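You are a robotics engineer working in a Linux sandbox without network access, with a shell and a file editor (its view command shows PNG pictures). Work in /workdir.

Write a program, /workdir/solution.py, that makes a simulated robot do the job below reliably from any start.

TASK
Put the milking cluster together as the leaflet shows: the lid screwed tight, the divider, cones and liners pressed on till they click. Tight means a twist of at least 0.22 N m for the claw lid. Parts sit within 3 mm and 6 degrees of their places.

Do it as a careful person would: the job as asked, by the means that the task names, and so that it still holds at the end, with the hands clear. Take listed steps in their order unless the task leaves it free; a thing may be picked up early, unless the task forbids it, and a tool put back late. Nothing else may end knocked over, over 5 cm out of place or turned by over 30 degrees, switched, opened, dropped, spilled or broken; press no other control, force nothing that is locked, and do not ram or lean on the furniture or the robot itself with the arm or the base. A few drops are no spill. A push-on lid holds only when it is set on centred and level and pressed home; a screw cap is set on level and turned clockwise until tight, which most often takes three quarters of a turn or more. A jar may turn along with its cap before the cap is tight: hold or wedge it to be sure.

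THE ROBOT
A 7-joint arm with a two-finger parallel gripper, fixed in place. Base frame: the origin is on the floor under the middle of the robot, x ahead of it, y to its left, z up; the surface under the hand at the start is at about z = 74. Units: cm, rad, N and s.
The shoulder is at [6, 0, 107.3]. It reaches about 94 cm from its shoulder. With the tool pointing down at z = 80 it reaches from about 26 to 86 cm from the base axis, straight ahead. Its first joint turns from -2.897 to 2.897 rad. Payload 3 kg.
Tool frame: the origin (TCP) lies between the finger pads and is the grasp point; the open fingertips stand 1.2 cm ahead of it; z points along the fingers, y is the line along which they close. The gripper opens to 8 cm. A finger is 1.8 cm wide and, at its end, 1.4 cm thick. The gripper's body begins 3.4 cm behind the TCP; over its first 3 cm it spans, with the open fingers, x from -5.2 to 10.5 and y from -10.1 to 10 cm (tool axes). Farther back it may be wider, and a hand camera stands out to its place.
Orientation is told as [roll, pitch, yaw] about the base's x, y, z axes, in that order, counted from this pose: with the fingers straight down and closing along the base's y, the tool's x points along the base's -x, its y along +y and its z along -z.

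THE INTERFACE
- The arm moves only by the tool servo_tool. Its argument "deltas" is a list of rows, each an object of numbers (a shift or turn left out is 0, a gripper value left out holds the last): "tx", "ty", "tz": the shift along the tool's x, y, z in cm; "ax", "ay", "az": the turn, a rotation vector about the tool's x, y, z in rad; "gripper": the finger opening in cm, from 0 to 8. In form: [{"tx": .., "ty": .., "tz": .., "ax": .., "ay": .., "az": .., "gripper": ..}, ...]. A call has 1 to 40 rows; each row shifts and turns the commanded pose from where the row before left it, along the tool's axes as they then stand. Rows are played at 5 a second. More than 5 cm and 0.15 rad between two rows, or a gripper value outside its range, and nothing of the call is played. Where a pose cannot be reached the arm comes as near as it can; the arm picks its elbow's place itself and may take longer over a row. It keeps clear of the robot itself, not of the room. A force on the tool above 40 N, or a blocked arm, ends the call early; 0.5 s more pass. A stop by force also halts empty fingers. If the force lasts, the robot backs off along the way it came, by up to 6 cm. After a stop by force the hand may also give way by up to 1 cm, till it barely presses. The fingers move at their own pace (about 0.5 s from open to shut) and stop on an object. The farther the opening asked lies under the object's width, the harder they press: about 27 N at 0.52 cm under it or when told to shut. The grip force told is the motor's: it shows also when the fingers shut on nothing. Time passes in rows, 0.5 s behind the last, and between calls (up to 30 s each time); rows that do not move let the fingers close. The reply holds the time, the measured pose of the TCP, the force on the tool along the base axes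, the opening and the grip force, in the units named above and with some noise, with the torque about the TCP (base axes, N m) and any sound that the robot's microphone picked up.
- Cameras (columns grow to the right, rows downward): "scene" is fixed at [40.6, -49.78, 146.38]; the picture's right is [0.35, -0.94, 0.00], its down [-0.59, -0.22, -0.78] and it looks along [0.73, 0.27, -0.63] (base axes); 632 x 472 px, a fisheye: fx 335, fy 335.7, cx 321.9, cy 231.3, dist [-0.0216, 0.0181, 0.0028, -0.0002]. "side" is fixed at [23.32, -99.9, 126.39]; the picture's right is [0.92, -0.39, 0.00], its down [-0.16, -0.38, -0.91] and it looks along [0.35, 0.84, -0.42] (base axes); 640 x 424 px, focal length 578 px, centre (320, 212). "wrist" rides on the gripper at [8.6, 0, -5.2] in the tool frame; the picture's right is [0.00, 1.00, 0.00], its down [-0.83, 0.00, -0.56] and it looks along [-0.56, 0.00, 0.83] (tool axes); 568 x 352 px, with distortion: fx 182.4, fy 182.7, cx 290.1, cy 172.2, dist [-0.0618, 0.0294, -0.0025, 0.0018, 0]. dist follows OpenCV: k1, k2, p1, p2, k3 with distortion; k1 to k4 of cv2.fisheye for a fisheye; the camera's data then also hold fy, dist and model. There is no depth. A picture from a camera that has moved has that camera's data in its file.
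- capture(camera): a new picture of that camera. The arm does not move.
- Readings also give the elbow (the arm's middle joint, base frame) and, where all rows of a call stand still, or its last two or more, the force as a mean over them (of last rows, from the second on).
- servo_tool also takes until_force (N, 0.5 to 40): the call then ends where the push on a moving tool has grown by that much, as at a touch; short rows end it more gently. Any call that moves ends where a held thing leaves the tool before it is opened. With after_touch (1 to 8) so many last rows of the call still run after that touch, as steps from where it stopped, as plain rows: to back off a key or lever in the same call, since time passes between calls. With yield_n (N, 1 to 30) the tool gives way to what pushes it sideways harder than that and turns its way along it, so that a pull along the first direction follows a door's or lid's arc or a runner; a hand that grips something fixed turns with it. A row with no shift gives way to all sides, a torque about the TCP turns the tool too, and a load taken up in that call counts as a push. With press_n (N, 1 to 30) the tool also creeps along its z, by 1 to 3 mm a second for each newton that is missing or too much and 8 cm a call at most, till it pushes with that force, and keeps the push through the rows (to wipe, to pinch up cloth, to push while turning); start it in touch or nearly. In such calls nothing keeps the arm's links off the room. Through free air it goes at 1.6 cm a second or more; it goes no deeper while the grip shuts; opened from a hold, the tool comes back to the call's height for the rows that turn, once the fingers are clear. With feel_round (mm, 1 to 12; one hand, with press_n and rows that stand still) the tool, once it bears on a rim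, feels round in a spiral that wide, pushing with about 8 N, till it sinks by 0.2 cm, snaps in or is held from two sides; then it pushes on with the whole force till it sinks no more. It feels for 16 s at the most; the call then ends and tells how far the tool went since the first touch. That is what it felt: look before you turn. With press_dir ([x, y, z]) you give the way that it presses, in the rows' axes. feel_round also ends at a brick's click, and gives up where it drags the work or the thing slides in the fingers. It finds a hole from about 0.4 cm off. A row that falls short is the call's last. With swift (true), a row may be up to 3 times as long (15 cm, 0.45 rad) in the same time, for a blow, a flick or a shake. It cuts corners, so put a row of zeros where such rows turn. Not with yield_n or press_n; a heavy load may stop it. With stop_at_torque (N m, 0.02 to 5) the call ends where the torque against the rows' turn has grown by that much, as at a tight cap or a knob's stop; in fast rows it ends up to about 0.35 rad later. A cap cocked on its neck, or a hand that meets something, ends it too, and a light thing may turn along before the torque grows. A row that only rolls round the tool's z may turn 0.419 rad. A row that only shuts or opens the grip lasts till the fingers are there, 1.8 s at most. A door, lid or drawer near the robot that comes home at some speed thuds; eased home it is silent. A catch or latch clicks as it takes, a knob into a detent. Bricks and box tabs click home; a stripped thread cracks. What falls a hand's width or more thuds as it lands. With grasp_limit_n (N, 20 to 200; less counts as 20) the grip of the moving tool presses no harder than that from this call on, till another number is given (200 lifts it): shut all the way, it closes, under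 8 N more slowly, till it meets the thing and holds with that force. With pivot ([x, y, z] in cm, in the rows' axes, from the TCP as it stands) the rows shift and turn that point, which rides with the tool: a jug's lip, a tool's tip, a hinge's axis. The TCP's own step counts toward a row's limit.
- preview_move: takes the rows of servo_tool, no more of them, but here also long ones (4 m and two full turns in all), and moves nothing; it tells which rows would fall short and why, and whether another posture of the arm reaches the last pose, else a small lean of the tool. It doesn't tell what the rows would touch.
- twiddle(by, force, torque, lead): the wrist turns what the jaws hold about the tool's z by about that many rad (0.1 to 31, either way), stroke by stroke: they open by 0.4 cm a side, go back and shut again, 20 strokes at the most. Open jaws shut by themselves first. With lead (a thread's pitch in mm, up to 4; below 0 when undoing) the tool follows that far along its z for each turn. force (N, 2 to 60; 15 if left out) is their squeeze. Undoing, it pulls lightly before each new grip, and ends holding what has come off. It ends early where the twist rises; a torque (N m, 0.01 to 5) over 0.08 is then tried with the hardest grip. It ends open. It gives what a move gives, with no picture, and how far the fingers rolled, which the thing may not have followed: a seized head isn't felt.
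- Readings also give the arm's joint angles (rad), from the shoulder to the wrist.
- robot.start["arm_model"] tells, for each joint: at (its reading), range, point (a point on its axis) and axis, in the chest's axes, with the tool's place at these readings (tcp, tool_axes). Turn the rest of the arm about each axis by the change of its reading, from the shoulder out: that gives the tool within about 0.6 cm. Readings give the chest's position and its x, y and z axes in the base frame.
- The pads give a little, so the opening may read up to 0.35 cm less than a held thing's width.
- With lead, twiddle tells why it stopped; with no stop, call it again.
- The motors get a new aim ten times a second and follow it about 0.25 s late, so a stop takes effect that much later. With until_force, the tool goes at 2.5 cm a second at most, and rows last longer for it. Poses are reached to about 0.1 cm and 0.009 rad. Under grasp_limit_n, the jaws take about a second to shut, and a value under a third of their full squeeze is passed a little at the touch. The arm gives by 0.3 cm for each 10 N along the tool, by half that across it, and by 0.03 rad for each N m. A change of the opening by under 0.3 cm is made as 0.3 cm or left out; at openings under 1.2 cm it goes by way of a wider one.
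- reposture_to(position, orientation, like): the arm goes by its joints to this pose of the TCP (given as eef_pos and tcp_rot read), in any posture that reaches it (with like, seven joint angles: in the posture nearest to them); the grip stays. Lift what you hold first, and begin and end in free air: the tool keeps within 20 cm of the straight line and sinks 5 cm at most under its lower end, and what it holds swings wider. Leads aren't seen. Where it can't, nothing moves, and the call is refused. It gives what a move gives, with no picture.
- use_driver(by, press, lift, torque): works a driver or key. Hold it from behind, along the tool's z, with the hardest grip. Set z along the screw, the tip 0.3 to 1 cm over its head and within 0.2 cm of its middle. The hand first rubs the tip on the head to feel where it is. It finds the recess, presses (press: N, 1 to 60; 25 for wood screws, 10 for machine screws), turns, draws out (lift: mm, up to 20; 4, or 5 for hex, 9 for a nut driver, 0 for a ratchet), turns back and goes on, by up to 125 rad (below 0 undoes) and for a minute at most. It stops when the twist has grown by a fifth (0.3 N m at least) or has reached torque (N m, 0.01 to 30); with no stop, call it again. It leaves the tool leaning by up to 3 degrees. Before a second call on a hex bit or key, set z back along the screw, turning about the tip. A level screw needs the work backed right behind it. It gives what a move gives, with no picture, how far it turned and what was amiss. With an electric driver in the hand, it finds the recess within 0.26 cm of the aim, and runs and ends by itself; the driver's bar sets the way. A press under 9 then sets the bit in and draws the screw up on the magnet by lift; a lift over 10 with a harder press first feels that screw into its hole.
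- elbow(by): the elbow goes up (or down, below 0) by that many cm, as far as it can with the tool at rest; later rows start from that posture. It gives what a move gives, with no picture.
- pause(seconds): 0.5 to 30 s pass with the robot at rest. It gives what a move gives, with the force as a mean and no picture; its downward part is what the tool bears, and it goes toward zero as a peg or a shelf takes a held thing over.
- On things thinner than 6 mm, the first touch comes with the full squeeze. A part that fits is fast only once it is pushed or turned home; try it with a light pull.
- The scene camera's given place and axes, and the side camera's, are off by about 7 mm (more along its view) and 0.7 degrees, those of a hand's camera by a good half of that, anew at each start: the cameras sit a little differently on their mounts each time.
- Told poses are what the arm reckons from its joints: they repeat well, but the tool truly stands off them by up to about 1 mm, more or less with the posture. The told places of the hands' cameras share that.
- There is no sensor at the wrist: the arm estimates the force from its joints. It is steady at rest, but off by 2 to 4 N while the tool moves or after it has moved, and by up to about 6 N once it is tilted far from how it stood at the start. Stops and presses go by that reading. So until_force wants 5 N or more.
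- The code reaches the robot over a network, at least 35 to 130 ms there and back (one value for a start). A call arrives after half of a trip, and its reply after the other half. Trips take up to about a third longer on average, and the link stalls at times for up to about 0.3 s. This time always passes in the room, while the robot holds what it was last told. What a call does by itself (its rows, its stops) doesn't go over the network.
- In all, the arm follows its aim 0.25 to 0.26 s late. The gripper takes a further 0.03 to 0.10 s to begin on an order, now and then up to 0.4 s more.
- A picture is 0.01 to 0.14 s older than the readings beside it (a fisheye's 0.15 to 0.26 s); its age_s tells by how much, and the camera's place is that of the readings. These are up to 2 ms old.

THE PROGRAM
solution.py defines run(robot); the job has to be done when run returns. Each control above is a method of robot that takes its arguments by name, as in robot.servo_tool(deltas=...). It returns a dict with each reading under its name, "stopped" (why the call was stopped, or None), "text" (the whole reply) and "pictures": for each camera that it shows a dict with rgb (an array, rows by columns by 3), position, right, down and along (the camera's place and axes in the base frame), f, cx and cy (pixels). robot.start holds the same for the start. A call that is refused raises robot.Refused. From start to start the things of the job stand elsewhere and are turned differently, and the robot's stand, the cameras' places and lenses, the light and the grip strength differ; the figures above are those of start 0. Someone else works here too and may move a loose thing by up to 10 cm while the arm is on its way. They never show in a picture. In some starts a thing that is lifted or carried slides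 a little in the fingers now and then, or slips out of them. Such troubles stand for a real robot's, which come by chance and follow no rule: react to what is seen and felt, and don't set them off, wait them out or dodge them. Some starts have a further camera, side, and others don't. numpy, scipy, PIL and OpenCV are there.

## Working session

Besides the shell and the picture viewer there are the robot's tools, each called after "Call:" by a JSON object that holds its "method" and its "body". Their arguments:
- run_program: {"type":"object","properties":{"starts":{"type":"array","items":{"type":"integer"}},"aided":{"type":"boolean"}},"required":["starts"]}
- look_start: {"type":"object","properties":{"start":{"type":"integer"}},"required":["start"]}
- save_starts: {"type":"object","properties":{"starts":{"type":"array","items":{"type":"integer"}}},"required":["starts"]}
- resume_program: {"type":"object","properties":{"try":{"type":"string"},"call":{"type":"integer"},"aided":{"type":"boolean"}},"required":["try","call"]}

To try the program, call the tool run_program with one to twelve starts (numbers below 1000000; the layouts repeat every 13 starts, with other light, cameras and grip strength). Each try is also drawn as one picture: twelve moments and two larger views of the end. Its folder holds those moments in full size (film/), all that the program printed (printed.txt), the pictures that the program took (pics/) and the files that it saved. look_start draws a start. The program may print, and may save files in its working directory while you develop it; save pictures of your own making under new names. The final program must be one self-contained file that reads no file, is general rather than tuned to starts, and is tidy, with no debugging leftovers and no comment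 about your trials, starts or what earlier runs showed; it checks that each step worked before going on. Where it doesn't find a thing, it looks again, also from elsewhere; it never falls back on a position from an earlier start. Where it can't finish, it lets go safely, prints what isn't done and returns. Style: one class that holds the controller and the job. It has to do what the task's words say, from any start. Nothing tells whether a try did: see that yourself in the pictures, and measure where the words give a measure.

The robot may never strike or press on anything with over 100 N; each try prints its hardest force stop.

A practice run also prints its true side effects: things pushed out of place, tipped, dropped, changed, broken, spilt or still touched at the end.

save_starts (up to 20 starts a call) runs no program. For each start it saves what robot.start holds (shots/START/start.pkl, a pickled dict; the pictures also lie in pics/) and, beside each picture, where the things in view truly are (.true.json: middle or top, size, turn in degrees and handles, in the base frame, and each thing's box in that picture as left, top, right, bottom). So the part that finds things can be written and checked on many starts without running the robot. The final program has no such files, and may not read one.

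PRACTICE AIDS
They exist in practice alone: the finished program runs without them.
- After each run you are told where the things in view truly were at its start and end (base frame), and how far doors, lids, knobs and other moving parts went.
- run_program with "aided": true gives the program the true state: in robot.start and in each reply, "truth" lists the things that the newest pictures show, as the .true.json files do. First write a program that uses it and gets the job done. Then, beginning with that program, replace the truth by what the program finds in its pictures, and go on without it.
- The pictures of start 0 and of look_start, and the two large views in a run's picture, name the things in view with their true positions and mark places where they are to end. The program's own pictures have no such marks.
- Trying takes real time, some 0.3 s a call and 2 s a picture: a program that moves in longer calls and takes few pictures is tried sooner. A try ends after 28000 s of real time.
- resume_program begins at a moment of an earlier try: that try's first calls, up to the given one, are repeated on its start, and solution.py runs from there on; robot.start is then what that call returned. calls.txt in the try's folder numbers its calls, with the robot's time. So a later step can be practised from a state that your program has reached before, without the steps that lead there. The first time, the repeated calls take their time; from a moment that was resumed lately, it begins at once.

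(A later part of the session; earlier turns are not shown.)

View /workdir/v/a.png

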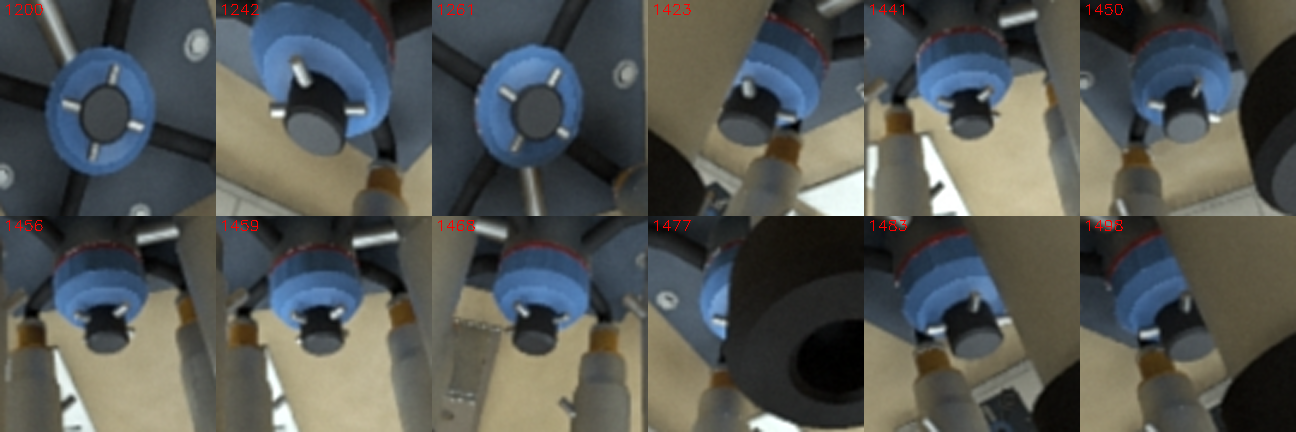

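```bash
cd /workdir && cat src/job2.py
```

```text
    # ------------------------------------------------------------ looking

    def picture(self):
        self.command('pause', seconds=0.5)
        view = make_view(self.robot.capture(camera='wrist')['pictures']['wrist'], self.tool, self.opening)
        mount_camera([view], self.mount)
        return view

    def sweep(self, offset=0.0):
        """Pictures of the whole table: outwards from two arcs, and straight down from a far one."""
        tools = []
        for reach, bearings, yaw, lean in ((47, (-48, -24, 0, 24, 48), 0, 0), (68, (36, 12, -12, -36), 0, 0),
                                           (77, (-44, -22, 0, 22, 44), np.pi, -0.42)):
            for bearing in np.radians(bearings) * (1 if self.tool[1, 3] < 0 else -1) + offset:
                place = self.arm.points[0] * (1, 1, 0) + turn(UP * bearing) @ (reach, 0, self.table + 28)
                tools.append(pose(place, leaning(bearing + yaw, lean)))
        views = []
        for k, joints, _ in zip(*self.reachable(np.array(tools), self.balls(), self.obstacles(), 2)):
            self.travel(tools[k], joints)
            views.append(self.picture())
        return views

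    def look_at(self, point, turns, away=24, tilt=0.6, through=None):
        """Pictures of a point from the robot's side turned by each of some angles, or as near to that as can be."""
        out = point - self.arm.points[0]
        views = []
        for azimuth in np.arctan2(out[1], out[0]) + np.array(turns):
            tools = np.array([viewpoint(point, azimuth + aside, tilt + steeper, away + more) for more in (0, 7, 14)
                              for aside in (0, -0.4, 0.4, -0.9, 0.9, np.pi) for steeper in (0, -0.25, 0.25, -0.5)])
            for k, joints, _ in zip(*self.reachable(tools, self.balls(), self.obstacles(), 3)):
                if through is None or not hidden(point[None], apply(tools[k], CAMERA), self.obstacles(through))[0]:
                    self.travel(tools[k], joints)
                    views.append(self.picture())
                    break
        return views

    def showing(self, thing, views, most=6):
        """The nearest of the views that have the thing in sight."""
        points = middle(thing) + np.array([[0, 0, 0], [0, 0, thing.shape.reach / 2]])
        views = [view for view in views if sample(view.free, project(view, points)).max() > 0.5
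                 and not hidden(points, view.camera[:3, 3], self.obstacles(thing)).all()]
        return sorted(views, key=lambda view: np.linalg.norm(view.camera[:3, 3] - points[0]))[:most]

    def rested(self, thing):
        """The nearest pose in which the thing rests in one of its ways, on the table or on a fixture."""
        tilts = np.abs([tilt for tilt, _ in KINDS[thing.kind].rests])
        tilt = np.radians(tilts[np.abs(tilts - tilt_of(thing.pose)).argmin()])
        axis = thing.pose[:3, 2]
        rotation = swing(axis, unit(axis * (1, 1, 0)) * np.sin(tilt) + UP * np.cos(tilt)) @ thing.pose[:3, :3]
        where = pose(middle(thing) - rotation[:, 2] * thing.shape.middle[2], rotation)
        points = apply(where, thing.shape.points)
        lowest = points[:, 2].min()
        foot = points[points[:, 2] < lowest + 0.1] * (1, 1, 0) + UP * self.table
        fixtures = [other for other in self.obstacles(thing) if other.kind in FIXTURES]
        heights = [height for height in SHELVES if ((gaps(foot + UP * (height - 0.2), fixtures) < 0.05)
                                                    & (gaps(foot + UP * (height + 0.2), fixtures) > 0.1)).any()]
        return raised(where, min(self.table + np.array([0, *heights]) - lowest, key=abs))

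    def refine(self, thing, views, reaches=(6, 4, 3, 2, 1.5), slack=None):
        """Fits a thing's pose to the views, and notes how well it agrees with them.

        Without a slack it is fitted freely, and then taken to rest flat if the views allow that."""
        if not views:
            return 0.0
        usual = FLAT if thing.kind in FIXTURES else ROUND if thing.kind == 'ball' else LOOSE
        thing.slack = usual if slack is None else slack
        judge(fit([thing], views, reaches, self.obstacles(thing)), self.table_colour)
        if thing.kind == 'seal' and tilt_of(thing.pose) > 110:
            thing.pose = flipped(thing)
        if apply(thing.pose, thing.shape.points[thing.shape.piece == 0])[:, 2].min() < self.table - 0.6:
            thing.belief = thing.edges = 0.0
        if slack is None and usual is not FLAT:
            free, thing.pose = Record(**vars(thing)), self.rested(thing)
            off = max(abs(tilt_of(thing.pose) - tilt_of(free.pose)) / 3.5, abs(middle(thing) - middle(free))[2] / 0.35)
            if off > 4 or self.refine(thing, views, reaches[-3:], FLAT) < free.belief - 0.07 and off > 1:
                vars(thing).update(vars(free))
        return thing.belief

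    def refine_from(self, thing, views, starts):
        """Fits a resting thing from some poses and from jolts of the best, so that it does not stick on a glint."""
        trials = []
        for start in [*starts, *[None] * 8]:
            jolt = self.dice.normal(0, (0.5, 0.5, 0, 0, 0, 0.12))
            thing.pose = nudged(trials[-1][1], jolt, thing.shape.middle) if start is None else start
            trials.append((self.refine(thing, views, slack=FLAT), thing.pose))
            trials.sort(key=lambda trial: trial[0])
        thing.pose = trials[-1][1]
        return self.refine(thing, views, (3, 2, 1.5))

    def find_nipples(self, thing, views, slack=None):
        if thing.kind in NIPPLES:
            thing.nipples = turn_to_nipples(thing, views, self.obstacles(thing))
            self.refine(thing, views, (2, 1.5), slack)

    def missing(self, kind):
        return KINDS[kind].count - sum(thing.kind == kind for thing in self.things)

    def candidates(self, kind, rests, views, area):
        """Fits things of a kind, resting in one of some ways, where the views suggest one within the area."""
        floors = self.table + np.array([0] if kind in (*FIXTURES, 'shell') else [0, 0.8, 1.6][:2 + (kind == 'seal')])
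        tried, wanted = [], self.missing(kind)
        taken = self.things + [other for other in self.dismissed if other.kind == kind]
        for score, where in proposals(kind, self.shapes[kind], rests, views, area, floors, self.table_colour):
            thing = Thing(kind, self.shapes[kind], where)
            if any(clash(thing, other) for other in taken + [t for t in tried if t.belief > 0.6]):
                continue
            near = views if kind in FIXTURES else self.showing(thing, views)
            if near:
                if self.refine(thing, near) < 0.6 and kind in STEPS and len(tried) < 3:
                    self.refine_from(thing, near, [where, thing.pose])
                if thing.belief > 0.4 or kind == 'divider':
                    self.find_nipples(thing, near)
                thing.merit = thing.belief + 0.3 * score + (min(thing.nipples / 250, 0.4) - 0.3) * (kind == 'divider')
                tried.append(thing)
            if len(tried) > 2 * wanted + (2 if kind in FIXTURES else 24) or sum(t.merit > 1 for t in tried) >= wanted:
                break
        return [thing for thing in tried if not any(clash(thing, other) for other in taken)]

    def find(self, kind, views, area, toppled=False, least=0.5):
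        """Adds the missing things of a kind that the views show within the area."""
        rests = KINDS[kind].rests
        groups = [[rest] for rest in rests] if toppled else [rests if kind == 'liner' else rests[:1]]
        tried = [thing for group in groups if views and self.missing(kind)
                 for thing in self.candidates(kind, group, views, area)]
        for thing in sorted(tried, key=lambda thing: -thing.merit):
            if self.missing(kind) and thing.merit > least and not any(clash(thing, other) for other in self.things):
                thing.doubtful = kind in STEPS and (toppled or thing.merit < 0.8)
                self.things.append(thing)
                print('  found', say(thing))  # dbg

    def find_on_seats(self, views):
        """Adds missing parts that have fallen onto a seat of theirs."""
        leans = [np.zeros(3), *spun(np.eye(4), 6)[:, :3, 0] * 0.28]
        for kind in STEPS:
            for seat in self.free_seats(kind) if self.missing(kind) else ():
                tried = [Thing(kind, self.shapes[kind], raised(seat, 0.5) @ pose(0, turn(lean))) for lean in leans]
                thing = max(tried, key=lambda thing: self.refine(thing, self.showing(thing, views), WIDE))
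                print('  on seat?', say(thing))  # dbg
                rivals = [other for other in self.things + self.dismissed if other.kind == kind]
                if (self.missing(kind) and thing.belief > 0.48 and (kind != 'seal' or thing.tint > 0.55)
                        and not any(clash(thing, other) for other in rivals)):
                    self.find_nipples(thing, self.showing(thing, views))
                    thing.seat = seat if sits_on(thing, seat) else None
                    thing.doubtful, thing.failures = (True, 0) if thing.seat is None else (False, 3)
                    self.things.append(thing)
            if self.free_seats(kind):
                return

    def confirm(self):
        """Looks closer at the doubtful parts, trying every way they may lie; dismisses those that are not there."""
        for thing in [thing for thing in self.things if thing.doubtful]:
            views, found = self.look_at(middle(thing), (-0.7, 0.7), 20, 0.5, thing), thing.pose
            foot = pose((*middle(thing)[:2], apply(self.rested(thing), thing.shape.points)[:, 2].min()))
            trials = [dict(doubtful=False, merit=0.0)]
            for tilt in [None, *(tilt for tilt, _ in KINDS[thing.kind].rests)] if views else ():
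                if tilt is None:
                    self.refine(thing, views, WIDER)
                else:
                    self.refine_from(thing, views, spun(foot, 24 if tilt % 180 else 1) @ resting(thing.shape, tilt, 0))
                self.find_nipples(thing, views)
                merit = thing.belief + 0.07 * (thing.slack is FLAT) + 0.04 * (tilt_of(thing.pose) < 10)
                merit += np.clip(thing.nipples / 300, 0, 0.2) - 0.25 * (thing.kind == 'divider' and thing.nipples < 20)
                trials.append(dict(vars(thing), doubtful=False, merit=merit))
            vars(thing).update(max(trials, key=lambda trial: trial['merit']))
            print('  confirm', say(thing), true_pose(self, thing), [(round(tilt_of(t['pose'])), round(float(t['merit']), 2)) for t in trials[1:]])  # dbg
            least = {'liner': 0.72, 'ball': 0.72, 'shell': 0.59, 'divider': 0.63}.get(thing.kind, 0.56) - self.leniency
            if thing.merit < least or any(clash(thing, other) for other in self.things if other.kind == 'leaflet'):
                thing.pose = found
                self.dismiss(thing)

    def dismiss(self, thing):
        """Gives up a supposed thing, so that it is looked for elsewhere."""
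        self.things.remove(thing)
        self.dismissed.append(thing)

    def relocate_rack(self, rack, views, area):
        """Looks within the area for a rack that does not show where it was. Its two ends are alike."""
        self.things.remove(rack)
        for found in self.candidates('rack', KINDS['rack'].rests, views, area):
            if found.edges > max(0.45, rack.edges):
                yaw = yaw_of(rack.pose) + wrapped(yaw_of(found.pose) - yaw_of(rack.pose), np.pi)
                rack.pose, rack.edges = pose(found.pose[:3, 3], turn(UP * yaw)), found.edges
        self.things.append(rack)

    def refresh(self, views, area, least):
        """Fits anew the loose things that the views show, forgets those that are gone and adds those that are new."""
        for thing in list(self.things):
            near = views if thing.kind in FIXTURES else self.showing(thing, views)
            x, y, _ = middle(thing)
            if thing.seat is None and thing is not self.claw and area[0] < x < area[1] and area[2] < y < area[3]:
                seen = sum(outline(thing, view, self.obstacles(thing)).rim.sum() for view in near)
                if thing.kind in FIXTURES and seen > 100:
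                    if self.refine(thing, near, (14, 10, 6, 4, 3, 2, 1.5)) < 0.25 and thing.kind == 'rack':
                        self.relocate_rack(thing, views, area)
                elif thing.kind in STEPS and seen > 40:
                    thing.doubtful |= self.refine(thing, near) < 0.55 and thing.failures > 0
                    if thing.belief < 0.42:
                        print('  forget', say(thing))  # dbg
                        self.things.remove(thing)
        self.dismissed = [thing for thing in self.dismissed if thing.failures > 3]
        self.find_on_seats(views)
        for _ in range(3):
            count = len(self.dismissed)
            for kind in KINDS:
                self.find(kind, views, area, True, least)
            self.confirm()
            if len(self.dismissed) == count:
                break

    def search(self, place=None):
        """Looks round a place for what has changed, and then over the whole table as long as a part is missing.

        Each sweep that is in vain makes a fainter likeness count as the missing part."""
        self.unsettled = True
        if place is not None:
            views = self.look_at(np.r_[place[:2], self.table + 3], (0, -1.2, 1.2), 32, 0.45)
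            self.refresh(views, (place[0] - 18, place[0] + 18, place[1] - 18, place[1] + 18), 0.62)
        for offset in self.dice.uniform((0, -0.2), (0.2, 0)):
            if any(map(self.missing, STEPS)):
                views = self.sweep(offset)
                views += self.look_at(middle(self.claw), 4 * offset + np.array([-1.2, 0, 1.2]), 30, 0.4)
                self.refresh(views, IN_REACH if self.extent is None else self.extent + (-16, 8, -18, 18), 0.5)
                self.leniency = min(0.18, self.leniency + 0.06)
        if any(map(self.missing, STEPS)):
            self.dismissed = []
        else:
            self.leniency = 0.0

    def calibrate(self, views):
        """Fits the claw together with the camera's mount until both have settled; gives how well the views agree."""
        for _ in range(6):
            before = np.r_[middle(self.claw), self.mount]
            judge(fit([self.claw], views, (12, 10, 8, 6, 5, 4, 3, 2, 1.5), mount=self.mount), self.table_colour)
            if np.abs(np.r_[middle(self.claw), self.mount] - before).max() < 0.03:
                break
        return self.claw.edges

    def survey(self):
        """Finds everything on the table, and how the camera truly sits on the hand."""
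        views = []
        for offset in (0, 0.2, -0.2):
            self.things, self.mount = [], np.zeros(6)
            views += self.sweep(offset)
            mount_camera(views, self.mount)
            self.table_colour = table_colour(views, self.table)
            self.find('claw', views, IN_REACH, least=0.25)
            self.claw = self.things[0] if self.things else None
            if self.claw and self.calibrate(views) > 0.42:
                break
        else:
            raise Trouble('the claw is nowhere to be seen')
        for kind in FIXTURES:
            self.find(kind, views, IN_REACH)
        views += self.look_at(middle(self.claw), (-1.3, 0, 1.3), 30, 0.75)
        views += self.look_at(middle(self.claw), (0,), 30, 0.2)
        self.calibrate(views)
        self.furniture = [Thing('conveyor', self.shapes['conveyor'], self.claw.pose)]
        for kind in KINDS:
            self.find(kind, views, IN_REACH)
        fit(self.things, views, (3, 2, 1.5), mount=self.mount)
        self.confirm()
        self.search()
        points = np.vstack([apply(thing.pose, thing.shape.points) for thing in self.things])
        self.extent = np.c_[points.min(0), points.max(0)][:2].ravel() + (3, -3, 5, -5)
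        print('surveyed', say(self.claw), self.mount, self.extent)  # dbg
```

```bash
cd /workdir && cat src/job5.py
```

```text
    # ------------------------------------------------------------ the steps

    def mount_part(self, task):
        """Sets the held part on its seat and, where the grip allows it, makes it fast."""
        thing, step = self.held, STEPS[self.held.kind]
        placing = self.bring(task)
        above = step.entry - step.let_go
        self.settle(raised(placing.tool, above + 2))
        self.check_hold(self.picture())
        tool = placing.goal @ inverse(self.in_hand)
        self.settle(raised(tool, above + 0.4), 0.25)
        rest = self.at_rest()
        if step.let_go:
            self.slide(tool, 0.3, until_force=9)
            print('  lowered %.2f' % (self.tool[2, 3] - tool[2, 3]), brief(self), true_hold(self))  # dbg
            if self.tool[2, 3] > tool[2, 3] + 0.8:
                raise Trouble(f'the {thing.kind} has landed on the rim')
        elif thing.kind == 'lid':
            self.push(rest, 7, tool[2, 3] - 0.3)
            print('  lowered %.2f' % (self.tool[2, 3] - tool[2, 3]), brief(self), true_hold(self))  # dbg
        else:
            self.lower(rest, tool)
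        if thing.kind == 'cone':
            thing.fast = self.click(rest, tool[2, 3] - 0.5)
        elif thing.kind == 'divider':  # it no longer turns once it has clicked, so it is looked at before the press
            thing.fast = self.clicked
        thing.seat, self.held = task.seat, None
        if thing.kind == 'lid':
            thing.fast = self.tighten()
        self.let_go(max(placing.opening, self.opening))
        self.inspect(thing)

    def tighten(self):
        """Screws down the lid between the fingers; tells whether it ended tight."""
        for _ in range(3):
            reply = self.command('twiddle', by=12, force=30, torque=0.4, lead=3)
            print('  twiddle', reply.get('fingers rolled'), brief(self))  # dbg
            if 'rose to the torque' in reply['text']:
                return True
        return False

    def inspect(self, thing):
        """Sees how a part sits. One that is off its seat counts as loose again, one too high as not fast."""
        kind, seat = thing.kind, thing.seat
        thing.pose = pose(seat[:3, 3], turn(UP * yaw_of(thing.pose)))
        slack = LEVEL if kind == 'ball' else LOOSE
        views = self.look_at(middle(thing), (0,), 18, 0.1) if kind == 'ball' else [self.picture()]
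        if kind in ('seal', 'lid', 'divider', 'shell'):
            views += self.look_at(middle(thing), (-0.6, 0.6) if kind in NIPPLES else (-1.3, 1.3), 17, 0.8, thing)
        for more in ((-1.6, 0, 1.6), None):
            self.refine(thing, views, WIDE, slack)
            self.find_nipples(thing, views, slack)
            off, tilt = middle(thing) - seat[:3, 3] - UP * thing.shape.middle[2], tilt_of(thing.pose)
            print('  inspect', say(thing), off, true_pose(self, thing))  # dbg
            there = in_sight(thing) and sits_on(thing, seat)
            if not more or there and abs(off[2]) < 0.7 and (kind != 'shell' or thing.nipples > 35):
                break
            views += self.look_at(middle(thing), more, 20, 0.6, thing)
            thing.pose = pose(seat[:3, 3], turn(UP * yaw_of(thing.pose)))
        thing.checked = True
        if not there and not (thing.fast and kind in FELT_HOME):
            thing.seat, thing.fast = None, False
            self.blame(thing, 1)
            raise Trouble(f'the {kind} is not on its seat', seat[:3, 3])
        if kind in ('ball', 'shell'):
            thing.fast = kind == 'ball' or off[2] < 0.4
        elif kind in ('seal', 'lid') and (off[2] > 0.28 or tilt > 5):
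            thing.fast = False
        for seal in self.things if kind == 'lid' else ():  # the lid only gets home on a seal that is home
            seal.fast |= seal.kind == 'seal' and thing.fast
        thing.pose = pose(seat[:3, 3], turn(UP * yaw_of(thing.pose)))

    def press_on(self, thing):
        """Presses a part home with the fingertips."""
        opening, top, loose = {'seal': (5.45, 0.4, 1.3), 'divider': (0.6, 2.2, 1.2), 'cone': (1.3, 4.3, 1.8),
                               'liner': (2.4, 9.7, 0.8)}[thing.kind]
        home = raised(thing.seat, top + FINGERTIP)
        tools = straight_down(raised(home, loose))
        if thing.kind == 'seal':  # each press bears on another part of the ring
            tools = tools[np.arange(len(tools)) // 4 % 3 == thing.presses % 3]
        tool = self.reach_down(tools, opening - 0.6, opening, thing)
        self.settle(tool)
        rest = self.at_rest()
        if thing.kind == 'seal':
            self.push(rest, min(10 + 5 * thing.presses, 30), home[2, 3] - 0.3)
            thing.fast = True
        else:
            thing.fast = self.click(rest, home[2, 3] - 0.5)
        print('  pressed %.2f' % (self.tool[2, 3] - home[2, 3]), thing.fast)  # dbg
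        self.slide(backed(tool, HOVER), 1.2)
        self.inspect(thing)

    def screw_again(self, lid):
        """Slackens a lid that is not tight and home, and screws it down anew."""
        tool = self.reach_down(straight_down(raised(lid.seat, 1.7)), 6, 8, lid)
        self.settle(raised(tool, 2.5))
        self.slide(tool, 0.3, until_force=9)
        self.command('twiddle', by=-3, force=45, lead=-3)
        lid.fast = self.tighten()
        self.let_go(8)
        self.inspect(lid)

    def turn_back(self, thing, angle):
        """Turns a part back by an angle where it sits, and lets it sink as far as it will."""
        height, _, width, depth = GRIPS[thing.kind][0][:4]
        half = pose(0, turn(UP * angle / 2))
        tool = self.reach_down(straight_down(raised(thing.seat, height + depth)), width, width + 2, thing)
        self.settle(backed(tool @ inverse(half), 3))
        self.settle(tool @ inverse(half), 0.3)
        rest = self.at_rest()
        self.shut()
        self.settle(tool @ half)
        self.lower(rest, tool)
        self.let_go(width + 2)

    def turn_on_seat(self, thing):
        """Turns a part on its seat until its nipples point the right way."""
        self.turn_back(thing, twist_of(thing))
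        thing.pose, thing.fast = thing.seat, self.clicked
        self.inspect(thing)

    def align_cup(self):
        """Sees whether a liner has turned its shell, and turns both back by its head; tells whether one was left."""
        for liner in self.things:
            if liner.kind == 'liner' and liner.fast and liner.looks < 3:
                liner.looks += 1
                shell = min((thing for thing in self.things if thing.kind == 'shell'),
                            key=lambda thing: np.linalg.norm(middle(thing) - middle(liner)))
                before, views = shell.pose, []
                for turns in ((-0.9, 0, 0.9), (-1.4, -0.45, 0.45, 1.4)):
                    views += self.look_at(apply(before, (2.8, 0, 3.9)), turns, 15, 0.9, shell)
                    shell.pose = before
                    self.refine(shell, views, WIDE, LOOSE)
                    shell.nipples = turn_to_nipples(shell, views, self.obstacles(shell))
                    print('  align', len(views), say(shell), '%.1f' % np.degrees(twist_of(shell)), true_pose(self, shell))  # dbg
                    if shell.nipples > 35 and abs(twist_of(shell)) < 0.04:
                        break
                shell.pose = pose(before[:3, 3], turn(UP * yaw_of(shell.pose if shell.nipples > 35 else before)))
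                if abs(twist_of(shell)) < 0.06:
                    liner.looks = 3
                else:
                    self.turn_back(liner, 0.8 * twist_of(shell))
                    shell.pose = shell.seat
                return True
        return False

    def rack_goals(self, rack, thing):
        """Poses of the rack, with their costs, that make room at a thing; at worst by pushing it out first."""
        if self.rack_home is None:
            self.rack_home = rack.pose
        for nearer in (0, 9, 12, 15, 20, 25):
            for aside in (0, -3, 3):
                goal = pose((-nearer, aside, 0)) @ self.rack_home
                shift, gap = (goal - rack.pose)[:3, 3], rack_gap(goal, thing)
                cost = 0.03 * np.linalg.norm(shift) + 0.05 * abs(aside)
                if rack_sweeps(rack, goal, thing):
                    if shift[0] < -7:
                        yield goal, cost + 5
                elif gap > rack_gap(rack.pose, thing) + 3:
                    yield goal, cost + 0.2 * max(0, 16 - gap)

    def move_rack(self, rack, goals, freed=None):
        """Shifts the rack, just clear of the table, to the best of some goals that leave room for it and the hand.

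        If the thing to be freed rides on its floor, the rack is tipped to shed it before it goes outwards."""
        holds = np.array([pose((0, y, 8.1), leaning(yaw, lean)) for y in np.arange(-10, 11, 2.5)
                          for yaw in (-np.pi / 2, np.pi / 2) for lean in (0, -0.2, 0.2)])
        others, choices = self.obstacles(rack), []

        def rated(tools):
            return {option.index: option for option in self.rate(tools, 7, 8, others)}
        starts = rated(rack.pose @ holds)
        for goal, cost in goals:
            swept = [thing for thing in others if thing is not freed and rack_sweeps(rack, goal, thing)]
            tip = freed and goal[0, 3] > rack.pose[0, 3] and rack_gap(rack.pose, freed) < -3
            stages = [starts, rated(goal @ holds), rated(tipped(rack.pose @ holds)) if tip else starts]
            for k in set.intersection(*map(set, stages)) if all(map(self.movable, swept)) else ():
                start, end, between = (stage[k] for stage in stages)
                awkward = abs(holds[k, 1, 3]) / 10 + np.abs(start.back - end.back).max()
                choices.append(Record(start=start, goal=goal, tip=tip, cost=cost + awkward + start.cost + end.cost,
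                                      blockers=swept + start.blockers + end.blockers + between.blockers * bool(tip)))
        choice = min(choices, key=self.effort, default=None)
        if not choice:
            rack.moves += 2
            raise Trouble('there is no room to shift the rack')
        if choice.blockers:
            return self.clear_away(choice.blockers[0], rack)
        print('rack', rack.pose[:3, 3], choice.goal[:3, 3])  # dbg
        self.grip(8)
        self.travel(backed(choice.start.tool, HOVER), choice.start.back)
        self.settle(backed(choice.start.tool, 3))
        self.slide(choice.start.tool, 0.3, until_force=9)
        self.shut()
        print('  gripped', brief(self))  # dbg
        if not 6.4 < self.opening < 7.3:
            raise Trouble('the fingers missed the rack', middle(rack))
        start, left = self.tool, rack.pose
        end = choice.goal @ inverse(left) @ start
        for tool in (raised(start, 0.7), *[tipped(start)] * bool(choice.tip), raised(end, 0.7)):
            if self.slide(tool, 0.5, until_force=25):
                break
        self.slide(pose((*self.tool[:2, 3], start[2, 3]), end[:3, :3]), 0.3)
        print('  slid', brief(self))  # dbg
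        rack.pose, rack.moves = self.tool @ inverse(start) @ left, rack.moves + 1
        rack.pose = pose((*rack.pose[:2, 3], self.table), turn(UP * yaw_of(rack.pose)))
        self.grip(8)
        self.slide(backed(self.tool, HOVER), 1.2)
        self.search((left + rack.pose)[:3, 3] / 2 + (left - rack.pose)[:3, 3] * 0.4)

    def clear_away(self, thing, waiting=None):
        """Moves a thing that is in the way of another, or first what is in its own way."""
        self.waiting += filter(None, [waiting])
        print('clear', say(thing))  # dbg
        if thing.kind == 'rack':
            return self.move_rack(thing, self.rack_goals(thing, waiting), waiting)
        plan = self.spare_plan(thing)
        if not plan:
            thing.moves += 2
            raise Trouble(f'the {thing.kind} cannot be moved out of the way')
        self.carry_out(plan)

    def carry_out(self, plan):
        thing = plan.thing
        print('plan', say(thing), 'seat' if plan.task.seat is not None else 'spare', 'cost %.1f' % plan.cost, sayg(plan.grasp), [t.kind for t in plan.blockers])  # dbg
        if plan.blockers:
            return self.clear_away(plan.blockers[0], thing)
        try:
            self.pick(thing, plan.grasp)
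            if self.held:
                (self.set_down if plan.task.seat is None else self.mount_part)(plan.task)
        except Trouble:
            self.failed_grasps.append(plan.grasp.tool)
            self.blame(thing, 1)
            raise

    def blame(self, thing, count):
        """Counts failures with a loose part: after some it gets a closer look, after more it is sought elsewhere."""
        thing.failures += count
        if thing in self.things and thing.seat is None and thing is not self.held:
            thing.doubtful = thing.failures > 1
            if thing.failures > 3:
                self.dismiss(thing)

    def loose(self, *kinds):
        """The parts of these kinds that are not on the claw yet, the nearest to it first."""
        return sorted((thing for thing in self.things if thing.kind in kinds and thing.seat is None),
                      key=lambda thing: np.linalg.norm(middle(thing) - middle(self.claw)))

    def install(self, kind, seat):
        """Takes the next step towards having a part of this kind on the seat."""
        task, plans = self.seat_task(kind, seat), []
        for thing in self.loose(kind):
            plans += filter(None, [self.plan(thing, task)])
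            if any(self.effort(plan) < 2.5 for plan in plans):
                break
        if not any(self.effort(plan) < 4 or set(plan.blockers) - set(plan.grasp.blockers) for plan in plans):
            for thing in self.loose(kind):
                for plan in filter(None, [self.spare_plan(thing)]):
                    plan.cost += 3 + 3 * thing.moves
                    plans.append(plan)
        if not plans:
            thing = self.loose(kind)[0]
            self.blame(thing, 2)
            raise Trouble(f'no {kind} can be taken', middle(thing))
        self.carry_out(min(plans, key=self.effort))

    def walled_in(self):
        """A loose part near the claw that will be hard to take once the parts before it are mounted."""
        present, order = self.things, list(STEPS)
        for thing in self.loose(*order):
            toppled = thing.kind != 'liner' and tilt_of(thing.pose) > 30
            before = order[:order.index(thing.kind) + toppled]
            near = np.linalg.norm(middle(thing) - middle(self.claw)) < 26
            if near and not thing.moves and thing.failures < 3 and any(map(self.free_seats, before)):
                self.things = [other for other in present if other.kind not in before]
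                self.things += [Thing(kind, self.shapes[kind], seat, seat)
                                for kind in before for seat in self.seats(kind)]
                later = self.free_grasps(thing, False)
                self.things = present
                if not later or self.effort(later[0]) > 2.5:
                    now = self.free_grasps(thing, False)
                    if now and (not later or self.effort(later[0]) > min(grasp.cost for grasp in now) + 1.5):
                        return thing

    def shell_in_the_way(self):
        """A mounted shell, as yet without its liner, that keeps the hand from a fallen part."""
        shells = [shell for shell in self.things
                  if shell.kind == 'shell' and shell.seat is not None and shell.moves < 3 and not self.covered(shell)]
        for thing in self.loose('shell', 'liner'):
            apart = [np.linalg.norm((middle(shell) - middle(thing))[:2]) for shell in shells]
            if min(apart, default=np.inf) < 14 and not self.spare_plan(thing):
                self.waiting.append(thing)
                return shells[np.argmin(apart)]

    def cut_off(self, kind, seat):
        """A liner beyond the claw that will be still more awkward to take once a tall part stands on this seat."""
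        for thing in self.loose('liner') if kind in ('shell', 'liner') else ():
            if middle(thing)[0] > middle(self.claw)[0] and not thing.moves and thing.failures < 3:
                self.things.append(Thing(kind, self.shapes[kind], seat, seat))
                later = min((grasp.cost for grasp in self.free_grasps(thing, False)), default=np.inf)
                self.things.pop()
                if later > 4.5 and any(grasp.cost < later - 0.6 for grasp in self.free_grasps(thing, False)):
                    return thing

    def covered(self, thing):
        """Whether a later part has been put on this one."""
        later = list(STEPS)[list(STEPS).index(thing.kind) + 1:]
        return any(np.allclose(other.seat[:2, 3], thing.seat[:2, 3], atol=1)
                   for other in self.things if other.kind in later and other.seat is not None)

    def advance(self):
        """Does the next thing that is to be done; tells whether there was any."""
        if self.extent is None:
            self.survey()
        thing = self.unsettled and (self.shell_in_the_way() or self.walled_in())
        if thing:
            self.clear_away(thing)
            return True
        self.unsettled = False
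        for kind in STEPS:
            for thing in self.things:
                if thing.kind == kind and thing.seat is not None and not self.covered(thing):
                    if not thing.checked:
                        self.inspect(thing)
                    twisted = kind in NIPPLES and abs(twist_of(thing)) > (0.036 if thing.presses < 2 else 0.06)
                    twisted &= kind == 'shell' or not thing.fast and thing.presses < 3
                    if (twisted or not thing.fast) and thing.presses < 6:
                        thing.presses += 1
                        if kind == 'shell' or twisted:
                            self.turn_on_seat(thing)
                        else:
                            (self.screw_again if kind == 'lid' else self.press_on)(thing)
                        return True
            for seat in self.free_seats(kind):
                if not self.loose(kind):
                    raise Trouble(f'a {kind} is nowhere to be seen', middle(self.claw))
                thing = self.cut_off(kind, seat)
                if thing:
                    self.clear_away(thing)
                else:
                    self.install(kind, seat)
                return True
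        return False

    def recover(self, trouble):
        """Frees the hand after a trouble, and looks at what has changed."""
        for thing in self.things:
            thing.checked &= thing.kind != 'shell'
        if self.held:
            self.lift()
            upright = self.spare_task(self.held)
            placing = self.placings(self.held, [inverse(self.in_hand)], self.width, upright)[0]
            self.set_down(upright if placing and not placing.blockers else self.righting_task(self.held))
        else:
            if self.reply['finger_force'] > 3:
                self.grip(min(8, self.opening + 2))
            if self.room(apply(self.tool, self.balls()[:, :3]), self.balls()[:, 3], self.things)[0] < 2.5:
                self.slide(backed(self.tool, 6), 1.2)
        self.grip(8)
        if self.extent is not None:
            self.search(trouble.place)

    def put_rack_back(self):
        """Returns the rack to where it stood; tells whether there was anything to do."""
        for rack in self.things:
            if rack.kind == 'rack' and self.rack_home is not None and np.linalg.norm(rack.pose - self.rack_home) > 1.5:
                self.move_rack(rack, [(self.rack_home, 0)])
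                return True
        return False

    def persist(self, step):
        """Repeats a step while it finds something to do, recovering from troubles unless they keep coming."""
        trouble, in_a_row = None, 0
        for _ in range(130):
            try:
                self.waiting = []
                if trouble:
                    self.recover(trouble)
                if not step():
                    return
                trouble, in_a_row = None, 0
            except Exception as error:
                trouble, in_a_row = error if isinstance(error, Trouble) else Trouble(str(error)), in_a_row + 1
                print('TROUBLE', trouble, trouble.place, brief(self), '' if isinstance(error, Trouble) else traceback.format_exc())  # dbg
                print(f'Giving up: {trouble}.' if in_a_row > 9 else f'Looking again: {trouble}.')
                if in_a_row > 9:
                    return

    def undone(self):
        """What is not as the leaflet shows."""
        for kind in STEPS:
            good = sum(thing.fast and (kind not in NIPPLES or abs(twist_of(thing)) < 0.1)
                       for thing in self.things if thing.kind == kind)
            if good < KINDS[kind].count:
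                yield f'{KINDS[kind].count - good} {kind}'

    def leave(self):
        """Lowers anything still held until it touches, lets go and takes the hand away."""
        if self.held:
            lowest = apply(self.held.pose, self.held.shape.points)[:, 2].min()
            self.slide(raised(self.tool, self.table - lowest), 0.3, until_force=9)
        if self.held or self.reply['finger_force'] > 3:
            self.let_go(min(8, self.opening + 2))
        self.slide(raised(self.tool, HOVER), until_force=15)

    def run(self):
        for step in (self.advance, self.align_cup, self.put_rack_back, self.leave):
            self.persist(step)
        undone = ', '.join(self.undone())
        print(f'Not done: {undone} not properly in place.' if undone else 'The cluster is assembled.')
        print('END', self.reply['time_s'])  # dbg
```

```bash
cd /workdir && printf 'def run(robot):\n    robot.pause(seconds=0.5)\n' > solution.py && sed -n '1436,1445p' runs/052_start163/calls.txt && cat src/job3.py src/job4.py
```

```text
1436 1980.0 s pause
1437 1980.1 s capture
1438 1981.7 s reposture_to
1439 1983.3 s reposture_to
1440 1984.9 s reposture_to
1441 1986.0 s pause
1442 1986.0 s capture
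1443 1987.6 s reposture_to
1444 1989.2 s reposture_to
1445 1990.3 s pause

    # ------------------------------------------------------------ planning

    def movable(self, thing):
        return thing.kind in (*STEPS, 'rack') and thing.seat is None and thing.moves < 4 and thing not in self.waiting

    def rate(self, tools, width, opening, things):
        """Rates tool poses for taking or leaving a thing: the open hand goes along its axis, the shut one straight up.

        Gives those that can be used, each with a cost and with the movable things that are in its way."""
        wide, shut = hand_balls(opening), hand_balls(width + 0.6)
        index, joints, _ = self.reachable(tools, wide, [thing for thing in things if not self.movable(thing)], 0.08)
        if not len(index):
            return []
        tools = tools[index]
        back, usable = solve_joints(self.arm, backed(tools, HOVER), joints, 12)
        above, lifted = solve_joints(self.arm, raised(tools, HOVER), joints, 12)
        sweeps = [(wide, backed(tools, away)) for away in (0, 1.5, 4, HOVER)]
        sweeps += [(shut, raised(tools, up)) for up in (0, 2.5, 6)]
        centres = np.hstack([carried(frames, balls[:, :3]) for balls, frames in sweeps]
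                            + [forearm_balls(self.arm, forward(self.arm, each)) for each in (joints, back)])
        radii = np.concatenate([balls[:, 3] for balls, _ in sweeps] + [FOREARM_RADII] * 2)
        wanted = np.where(radii > 1.35, 1.5, 0.7)
        tightness = np.maximum(0, wanted + radii + self.table - centres[..., 2])[:, radii > 1.35].max(1)
        usable &= lifted
        blockers, by_claw = [[] for _ in index], np.ones(len(index))
        for thing in things:
            room = gaps(centres, [thing], 8) - radii
            by_claw = room.min(1) if thing is self.claw else by_claw
            hit = room.min(1) < (0.15 if self.movable(thing) else 0.05)
            tightness = np.maximum(tightness, (wanted - room).max(1) * ~hit)
            usable &= ~hit | self.movable(thing)
            for k in np.flatnonzero(hit):
                blockers[k].append(thing)
        strain = sum(np.maximum(0, 0.35 - np.minimum(q - self.arm.low, self.arm.high - q)).sum(1)
                     for q in (joints, back))
        cost = 1.2 * tightness + 1.5 * (1 + tools[:, 2, 2]) + strain + 0.1 * np.abs(back - self.joints).max(1)
        return [Record(index=index[k], tool=tools[k], cost=cost[k], blockers=blockers[k], back=back[k], above=above[k],
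                       opening=opening, by_claw=by_claw[k]) for k in np.flatnonzero(usable)]

    def effort(self, option):
        """An option's cost, with that of moving things out of its way."""
        return option.cost + sum(4 + 2 * thing.moves + 3 * (thing.kind == 'rack') for thing in option.blockers)

    def free_grasps(self, thing, exact):
        """The usable grasps of a thing, the best first."""
        found, every = [], grasps_of(thing, exact)
        for width in {grasp.width for grasp in every}:
            grasps = [grasp for grasp in every if grasp.width == width]
            tools = np.array([grasp.tool for grasp in grasps])
            for spare in (2.0, 1.0):
                opening = min(8, width + spare)
                balls = [(hand_balls(opening), away) for away in (0, 1.5, 4)] + [(hand_balls(width + 0.6), 0)]
                room = [self.room(carried(backed(tools, away), each[:, :3]), each[:, 3], [thing])[0]
                        for each, away in balls]
                fits = np.flatnonzero(np.min(room, 0) > 0.05)
                for option in self.rate(tools[fits], width, opening, self.obstacles(thing)):
                    grasp = grasps[fits[option.index]]
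                    option.cost += grasp.cost + (2 - spare) * 0.7 + min(thing.failures, 2) * self.dice.random()
                    option.cost += 5 * max(0, 0.35 - option.by_claw)
                    option.cost += 1.5 * sum(alike(option.tool, failed) for failed in self.failed_grasps)
                    found.append(Record(**{**vars(grasp), **vars(option)}))
        return sorted(found, key=self.effort)

    def placings(self, thing, holds, width, task):
        """For each way of holding the thing, the best way to bring it to one of the task's goals, or None."""
        others = self.obstacles(thing)
        goals, costs = map(np.array, zip(*map(task.goals, holds)))
        tools = (goals @ np.array(holds)[:, None]).reshape(-1, 4, 4)
        best, under = [None] * len(holds), []
        if task.seat is not None:
            path = carried(np.array([raised(task.seat, height) for height in (0, 2, 4, 6)]), thing.shape.points)
            loose = [other for other in others if other.seat is None and other.kind in STEPS]
            under = [other for other in loose if gaps(path, [other]).min() < 0.3]
            if thing.kind == 'lid':  # the hand swings right round while it screws
                balls = hand_balls(7)
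                circle = carried(straight_down(raised(task.seat, 1.4)), balls[:, :3])
                under += [other for other in loose
                          if other not in under and (gaps(circle, [other]) - balls[:, 3]).min() < 0.8]
        for option in self.rate(tools, width, min(8, width + (3 if task.seat is None else 1)), others):
            which, k = divmod(option.index, goals.shape[1])
            option.goal, option.cost = goals[which, k], option.cost + costs[which, k]
            option.blockers += [other for other in under if other not in option.blockers]
            if best[which] is None or self.effort(option) < self.effort(best[which]):
                best[which] = option
        return best

    def plan(self, thing, task):
        """The cheapest grasp, with the placing that goes with it, by which the thing gets to a goal of the task."""
        grasps = {}
        for grasp in self.free_grasps(thing, task.seat is not None):
            grasps.setdefault((grasp.hold[slice(2, 3) if task.seat is None else ...] + 1e-4).round(2).tobytes(), grasp)
        grasps, plans = list(grasps.values()), []
        while grasps and not any(self.effort(plan) < self.effort(grasps[0]) + 1 for plan in plans):
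            batch = [grasp for grasp in grasps if grasp.width == grasps[0].width][:12]
            grasps = [grasp for grasp in grasps if not any(grasp is other for other in batch)]
            placings = self.placings(thing, [grasp.hold for grasp in batch], batch[0].width, task)
            for grasp, placing in zip(batch, placings):
                if placing:
                    plans.append(Record(thing=thing, task=task, grasp=grasp, cost=grasp.cost + placing.cost,
                                        blockers=grasp.blockers + placing.blockers))
        return min(plans, key=self.effort, default=None)

    def seats(self, kind):
        step = STEPS[kind]
        return [self.claw.pose @ pose(place + UP * step.home, turn(UP * np.pi)) for place in step.places]

    def free_seats(self, kind):
        taken = [thing.seat for thing in self.things if thing.kind == kind and thing.seat is not None]
        return [seat for seat in self.seats(kind) if not any(np.allclose(seat, other) for other in taken)]

    def seat_task(self, kind, seat):
        """The poses in which a part may be let go on its seat."""
        turns = spun(raised(seat, STEPS[kind].let_go), {'shell': 1, 'divider': 4}.get(kind, 24))
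        drops = (0, 0.2, 0.4, 0.6) if kind in ('ball', 'seal') else (0, 0.8) if kind == 'liner' else (0,)
        goals = np.vstack([raised(turns, drop) for drop in drops]), np.repeat(drops, len(turns)) * 2
        return Record(seat=seat, goals=lambda hold: goals)

    def spare_spots(self, thing, count):
        """Free and handy spots of the table with their costs, away from the claw and from things that wait for room."""
        spots = np.stack(np.meshgrid(np.arange(*self.extent[:2], 2), np.arange(*self.extent[2:], 2), self.table), -1)
        spots = spots.reshape(-1, 3)
        others, size = self.obstacles(thing), 5.5 if thing.kind == 'liner' else 3
        low, high = (gaps(spots + UP * height, others, 15) - size for height in (1, 11))
        border = np.abs(spots[:, [0, 0, 1, 1]] - self.extent).min(1)
        merit = (np.minimum(low, 5) / 2 + np.minimum(high, 9) / 3 + np.minimum(border, 8) / 6 - 10 * (low < 1.5)
                 - ((np.linalg.norm((spots - self.arm.points[0])[:, :2], axis=1) - 60) / 10) ** 2
                 - np.linalg.norm(spots - middle(thing), axis=1) / 60)
        for other in [self.claw, *self.waiting]:
            merit -= np.maximum(0, 12 + other.shape.reach - np.linalg.norm((spots - middle(other))[:, :2], axis=1)) / 2
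        best = merit.max()
        for _ in range(count):
            k = merit.argmax()
            yield spots[k], (best - merit[k]) / 2
            merit[np.linalg.norm(spots - spots[k], axis=1) < 7] = -np.inf

    def spare_task(self, thing):
        """The poses in which a part may be put on a spare spot: upright, or a liner with its mouth to the robot."""
        goals, costs = [], []
        for spot, cost in self.spare_spots(thing, 6):
            if thing.kind == 'liner':
                for off in np.radians((0, -45, 45, -90, 90)):
                    heading = np.arctan2(*(self.arm.points[0] - spot)[1::-1]) + off
                    goals += list(spun(pose(spot) @ resting(thing.shape, 78, heading), 2))
                    costs += [cost + abs(off) / 2] * 2
            else:
                for drop in (0, 0.5, 1) if thing.kind == 'seal' else (0,):
                    goals += list(spun(pose(spot + UP * drop), 12))
                    costs += [cost + drop] * 12
        return Record(seat=None, goals=lambda hold: (raised(np.array(goals), 0.15), np.array(costs)))

    def righting_task(self, thing, lying_cost=14):
        """For a part that cannot be stood up in one move: to let it go just over the table, as upright as can be."""
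        spots = list(self.spare_spots(thing, 2))
        rotations = [leaning(yaw, lean) @ turn((roll, 0, 0)) for yaw in np.arange(6) * np.pi / 3
                     for lean in np.arange(-1.5, 0.9, 0.125) for roll in (0, -0.5, 0.5)]
        tools = np.array([pose(spot, rotation) for spot, _ in spots for rotation in rotations])
        costs = np.repeat([cost for _, cost in spots], len(rotations))
        balls, points = hand_balls(8), thing.shape.points
        hand = (carried(tools, balls[:, :3])[..., 2] - balls[:, 3]).min(1) - 0.6
        tipping = np.arctan2(points[points[:, 2] < 0.1, 0].max(), thing.shape.middle[2])

        def goals(hold):
            poses = tools @ inverse(hold)
            part = carried(poses, points[::3])[..., 2].min(1) - 0.15
            poses[:, 2, 3] += self.table - np.minimum(hand, part)
            tilts = np.arccos(np.clip(np.abs(poses[:, 2, 2]) if thing.kind == 'seal' else poses[:, 2, 2], -1, 1))
            toppling = np.where(tilts < tipping, lying_cost * (tilts / tipping) ** 2, lying_cost + np.abs(tilts - 1.4))
            toppling += 7 * np.maximum(0, tilts - 1.4)
            return poses, costs + toppling + 0.8 * np.maximum(0, part - hand)
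        return Record(seat=None, goals=goals)

    def spare_plan(self, thing):
        """The best plan to set a part aside. One that has toppled in a tight place may be brought out as it lies."""
        plans = list(filter(None, [self.plan(thing, self.spare_task(thing))]))
        if all(plan.blockers for plan in plans) and tilt_of(thing.pose) > (120 if thing.kind == 'liner' else 30):
            righting = self.righting_task(thing, 4 if plans and not thing.moves else 14)
            plans += filter(None, [self.plan(thing, righting)])
        return min(plans, key=self.effort, default=None)

    # ------------------------------------------------------------ handling

    def track(self, thing):
        """Follows a resting thing in a new picture; gives the motion by which its pose was corrected."""
        before = thing.pose
        self.refine(thing, [self.picture()], WIDER, LEVEL if thing.kind == 'ball' else FLAT)
        motion = thing.pose @ inverse(before)
        shift = np.linalg.norm(middle(thing) - apply(inverse(motion), middle(thing)))
        print('  track', say(thing), 'shift %.2f turn %.1f' % (shift, np.degrees(yaw_of(motion))), true_pose(self, thing))  # dbg
        if not in_sight(thing) and not (thing.edges > 0.27 and shift < 0.15):
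            thing.pose = before
            raise Trouble(f'the {thing.kind} is not where it was', middle(thing))
        if shift > 0.8 or abs(yaw_of(motion)) > 0.25:
            raise Trouble(f'the {thing.kind} has moved', middle(thing))
        return motion

    def pick(self, thing, grasp):
        """Takes a thing up, unless the grip shows it to be the other way round than it seemed."""
        self.grip(grasp.opening)
        self.travel(backed(grasp.tool, HOVER), grasp.back)
        tool = self.track(thing) @ grasp.tool
        self.settle(backed(tool, 3.5))
        tool = self.track(thing) @ tool
        self.settle(backed(tool, 3))
        if self.slide(tool, 0.3, until_force=9) and np.linalg.norm(self.tool[:3, 3] - tool[:3, 3]) > 0.3:
            raise Trouble(f'the fingers met something at the {thing.kind}', middle(thing))
        self.settle(tool)
        in_hand = pose((inverse(self.tool) @ tool)[:3, 3] * (1, 0, 1)) @ inverse(grasp.hold)
        self.shut(grasp.width - 1.1 if (thing.kind, grasp.depth) == ('liner', SHALLOW) else 0)
        print('  gripped', brief(self))  # dbg
        widest = max(grip[2] for grip in GRIPS[thing.kind]) if tilt_of(thing.pose) > 30 else grasp.width
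        if not 0.5 * grasp.width < self.opening < widest + 0.4 or self.reply['finger_force'] < 3:
            raise Trouble(f'the fingers missed the {thing.kind}', middle(thing))
        if thing.kind == 'cone' and cone_part(self.opening) * cone_part(grasp.width) < 0:
            print('  FLIPPED')  # dbg
            thing.pose, thing.failures = flipped(thing), 0
            self.let_go(grasp.opening)
            return
        self.held, self.in_hand, self.width = thing, in_hand, max(grasp.width, self.opening)
        thing.seat, thing.fast = None, False
        self.lift()

    def lift(self):
        """Raises what is held, drawing it aside where something stands over it, or inwards at the end of the reach."""
        ways = [[UP * 1, UP * 1, UP * HOVER]]
        ways += [[UP * 1, UP * 1.5 + aside, UP * HOVER + aside] for length in (2, 4, 7)
                 for aside in spun(np.eye(4), 12)[:, :3, 0] * length]
        balls, merits, start = self.balls(), [], self.tool
        for way in ways:
            shifts = np.vstack([np.linspace(a, b, 6) for a, b in zip(way, way[1:])])
            free = self.room(apply(start, balls[:, :3]) + shifts[:, None], balls[:, 3], self.obstacles())[0]
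            if not merits and free.min() > min(free[0], 0.5) - 0.15 and free[-1] > 1:
                free[:] = 1.5
            far = np.linalg.norm((start[:3, 3] + way[-1] - self.arm.points[0])[:2]) - 79
            merits.append(np.minimum(free, 0.4).mean() + min(free.min(), 0.1) + 0.3 * min(free[-1], 1.5)
                          - 0.01 * np.linalg.norm(way[-1][:2]) - 0.025 * max(0, far))
        ends = np.array([pose(way[-1]) @ start for way in ways])
        best = np.argmax(merits + 10.0 * solve_joints(self.arm, ends, self.joints)[1])
        for shift in ways[best] if best else ways[0][2:]:
            self.slide(pose(shift) @ start, 1.2)
        print('  lifted', ways[best][-1], brief(self))  # dbg

    def check_hold(self, view):
        """Measures in a picture how the held thing sits in the fingers, and takes over what has slid."""
        kind, shape, fits = self.held.kind, self.held.shape, []
        if kind == 'liner':
            shape = make_shape([turned(LINER, np.diag([1, self.opening / self.width, 1, 1]))], cell=0.3)
        view = Record(**{**vars(view), 'camera': inverse(view.tool) @ view.camera})
        for start in (0, -0.15, 0.15) if kind == 'liner' else (0,):
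            seen = Thing(kind, shape, pose(0, turn((0, start, 0))) @ self.in_hand)
            seen.slack = np.array([1, 0.02, 1, 0.02, 0.3, 0.02])
            seen.slack[3:] *= 1e-4 if kind in ('ball', 'divider') else 1
            judge(fit([seen], [view], (12, 8, 5, 3, 2, 1.5)), self.table_colour)
            swivel = abs(Rotation.from_matrix(seen.pose[:3, :3] @ self.in_hand[:3, :3].T).as_rotvec()[1])
            fits.append((seen.edges - 0.5 * swivel - 0.15 * abs(start), swivel, seen))
        _, swivel, seen = max(fits, key=lambda each: each[0])
        shift = seen.pose[:3, 3] - self.in_hand[:3, 3]
        sight = unit(self.in_hand[:3, 3] - CAMERA)
        across = np.linalg.norm(shift - (shift @ sight) * sight)
        print('  hold', seen.kind, 'e%.2f' % seen.edges, shift, 'across %.2f' % across, np.degrees(swivel).round(1), true_hold(self))  # dbg
        plain = seen.edges > 0.5 + swivel * (kind == 'seal')
        if plain and (across > 0.2 or np.linalg.norm(shift) > 0.5 or swivel > 0.07):
            print('  SLID')  # dbg
            self.in_hand = seen.pose

    def bring(self, task):
        """Carries what is held to above a goal of the task."""
        placing = self.placings(self.held, [inverse(self.in_hand)], self.width, task)[0]
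        if not placing or placing.blockers:
            raise Trouble(f'there is no way to set the {self.held.kind} down')
        self.travel(raised(placing.tool, HOVER), placing.above)
        return placing

    def let_go(self, opening):
        thing, self.held = self.held, None
        self.grip(opening)
        self.slide(backed(self.tool, HOVER), 1.2)
        return thing

    def set_down(self, task):
        """Puts what is held on a spare spot, and sees how it has come to rest."""
        placing = self.bring(task)
        self.check_hold(self.picture())
        tool = placing.goal @ inverse(self.in_hand)
        self.slide(raised(tool, 3))
        self.slide(tool, 0.3, until_force=8)
        thing = self.let_go(placing.opening)
        landed = raised(placing.goal, self.table - apply(placing.goal, thing.shape.points)[:, 2].min())
        thing.pose, thing.moves = landed, thing.moves + 1
        views = [self.picture()] + self.look_at(middle(thing), (0.5,), 24, 0.4, thing)
        if self.refine(thing, views, (5, 3, 2, 1.5)) < 0.7:
            self.refine_from(thing, views, [landed, self.rested(thing)])
        self.find_nipples(thing, views)
        print('  set down', say(thing), true_pose(self, thing))  # dbg
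        if thing.belief < 0.5 or thing.slack is not FLAT:
            thing.doubtful = True
            self.search(landed[:3, 3])

    def reach_down(self, tools, width, opening, thing):
        """Goes to just above the best of some tool poses on a thing."""
        option = min(self.rate(tools, width, opening, self.obstacles(thing)), key=self.effort, default=None)
        if not option or option.blockers:
            raise Trouble(f'the hand has no room at the {thing.kind}')
        self.grip(opening)
        self.travel(backed(option.tool, HOVER), option.back)
        return option.tool

    def force(self):
        return np.array(self.reply.get('mean force', self.reply['wrist_force']))

    def at_rest(self):
        """The force that the tool reads while it touches nothing; from here on, listens for a click."""
        self.command('pause', seconds=0.5)
        self.clicked = False
        return self.force()

    def push(self, rest, most, lowest):
        """Pushes down step by step, giving way sideways, until a click, a force or a height of the tool."""
        for _ in range(30):
            force = self.force() - rest
            print('    push', force, brief(self))  # dbg
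            if self.clicked or force[2] > most or self.tool[2, 3] < lowest:
                return
            aside = np.clip(force * (1, 1, 0) * 0.008, -0.06, 0.06) * (np.linalg.norm(force) > 5)
            goal = pose(aside - UP * (0.25 if force[2] < 25 else 0.15)) @ self.tool
            if self.slide(goal, 0.1 if force[2] < 4 else 0.3) and force[2] > 20:
                return

    def lower(self, rest, tool):
        """Lowers a gripped part into its mate, feeling round for the way in if it lands on the rim."""
        self.push(rest, 7, tool[2, 3] - 0.3)
        print('  lowered %.2f' % (self.tool[2, 3] - tool[2, 3]), brief(self), true_hold(self))  # dbg
        if self.tool[2, 3] > tool[2, 3] + 0.55:
            self.command('servo_tool', deltas=[{'tz': 0.0}] * 3, press_n=10, feel_round=6,
                         press_dir=(-self.tool[2, :3]).tolist())
            print('  felt', self.reply.get('the tool went since the first touch'), brief(self))  # dbg

    def click(self, rest, lowest):
        """Pushes a part home, ending with short strokes if a steady push does not do it; tells whether it clicked."""
        self.push(rest, 33, lowest)
        for stroke in (0.6, 1.0):
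            if not self.clicked and self.tool[2, 3] > lowest:
                self.slide(raised(self.tool, -stroke), 2)
                print('    stroke', brief(self))  # dbg
                self.push(rest, 30, lowest)
        self.slide(raised(self.tool, max(0.0, (self.force() - rest)[2] - 3) / 20))
        return self.clicked
```

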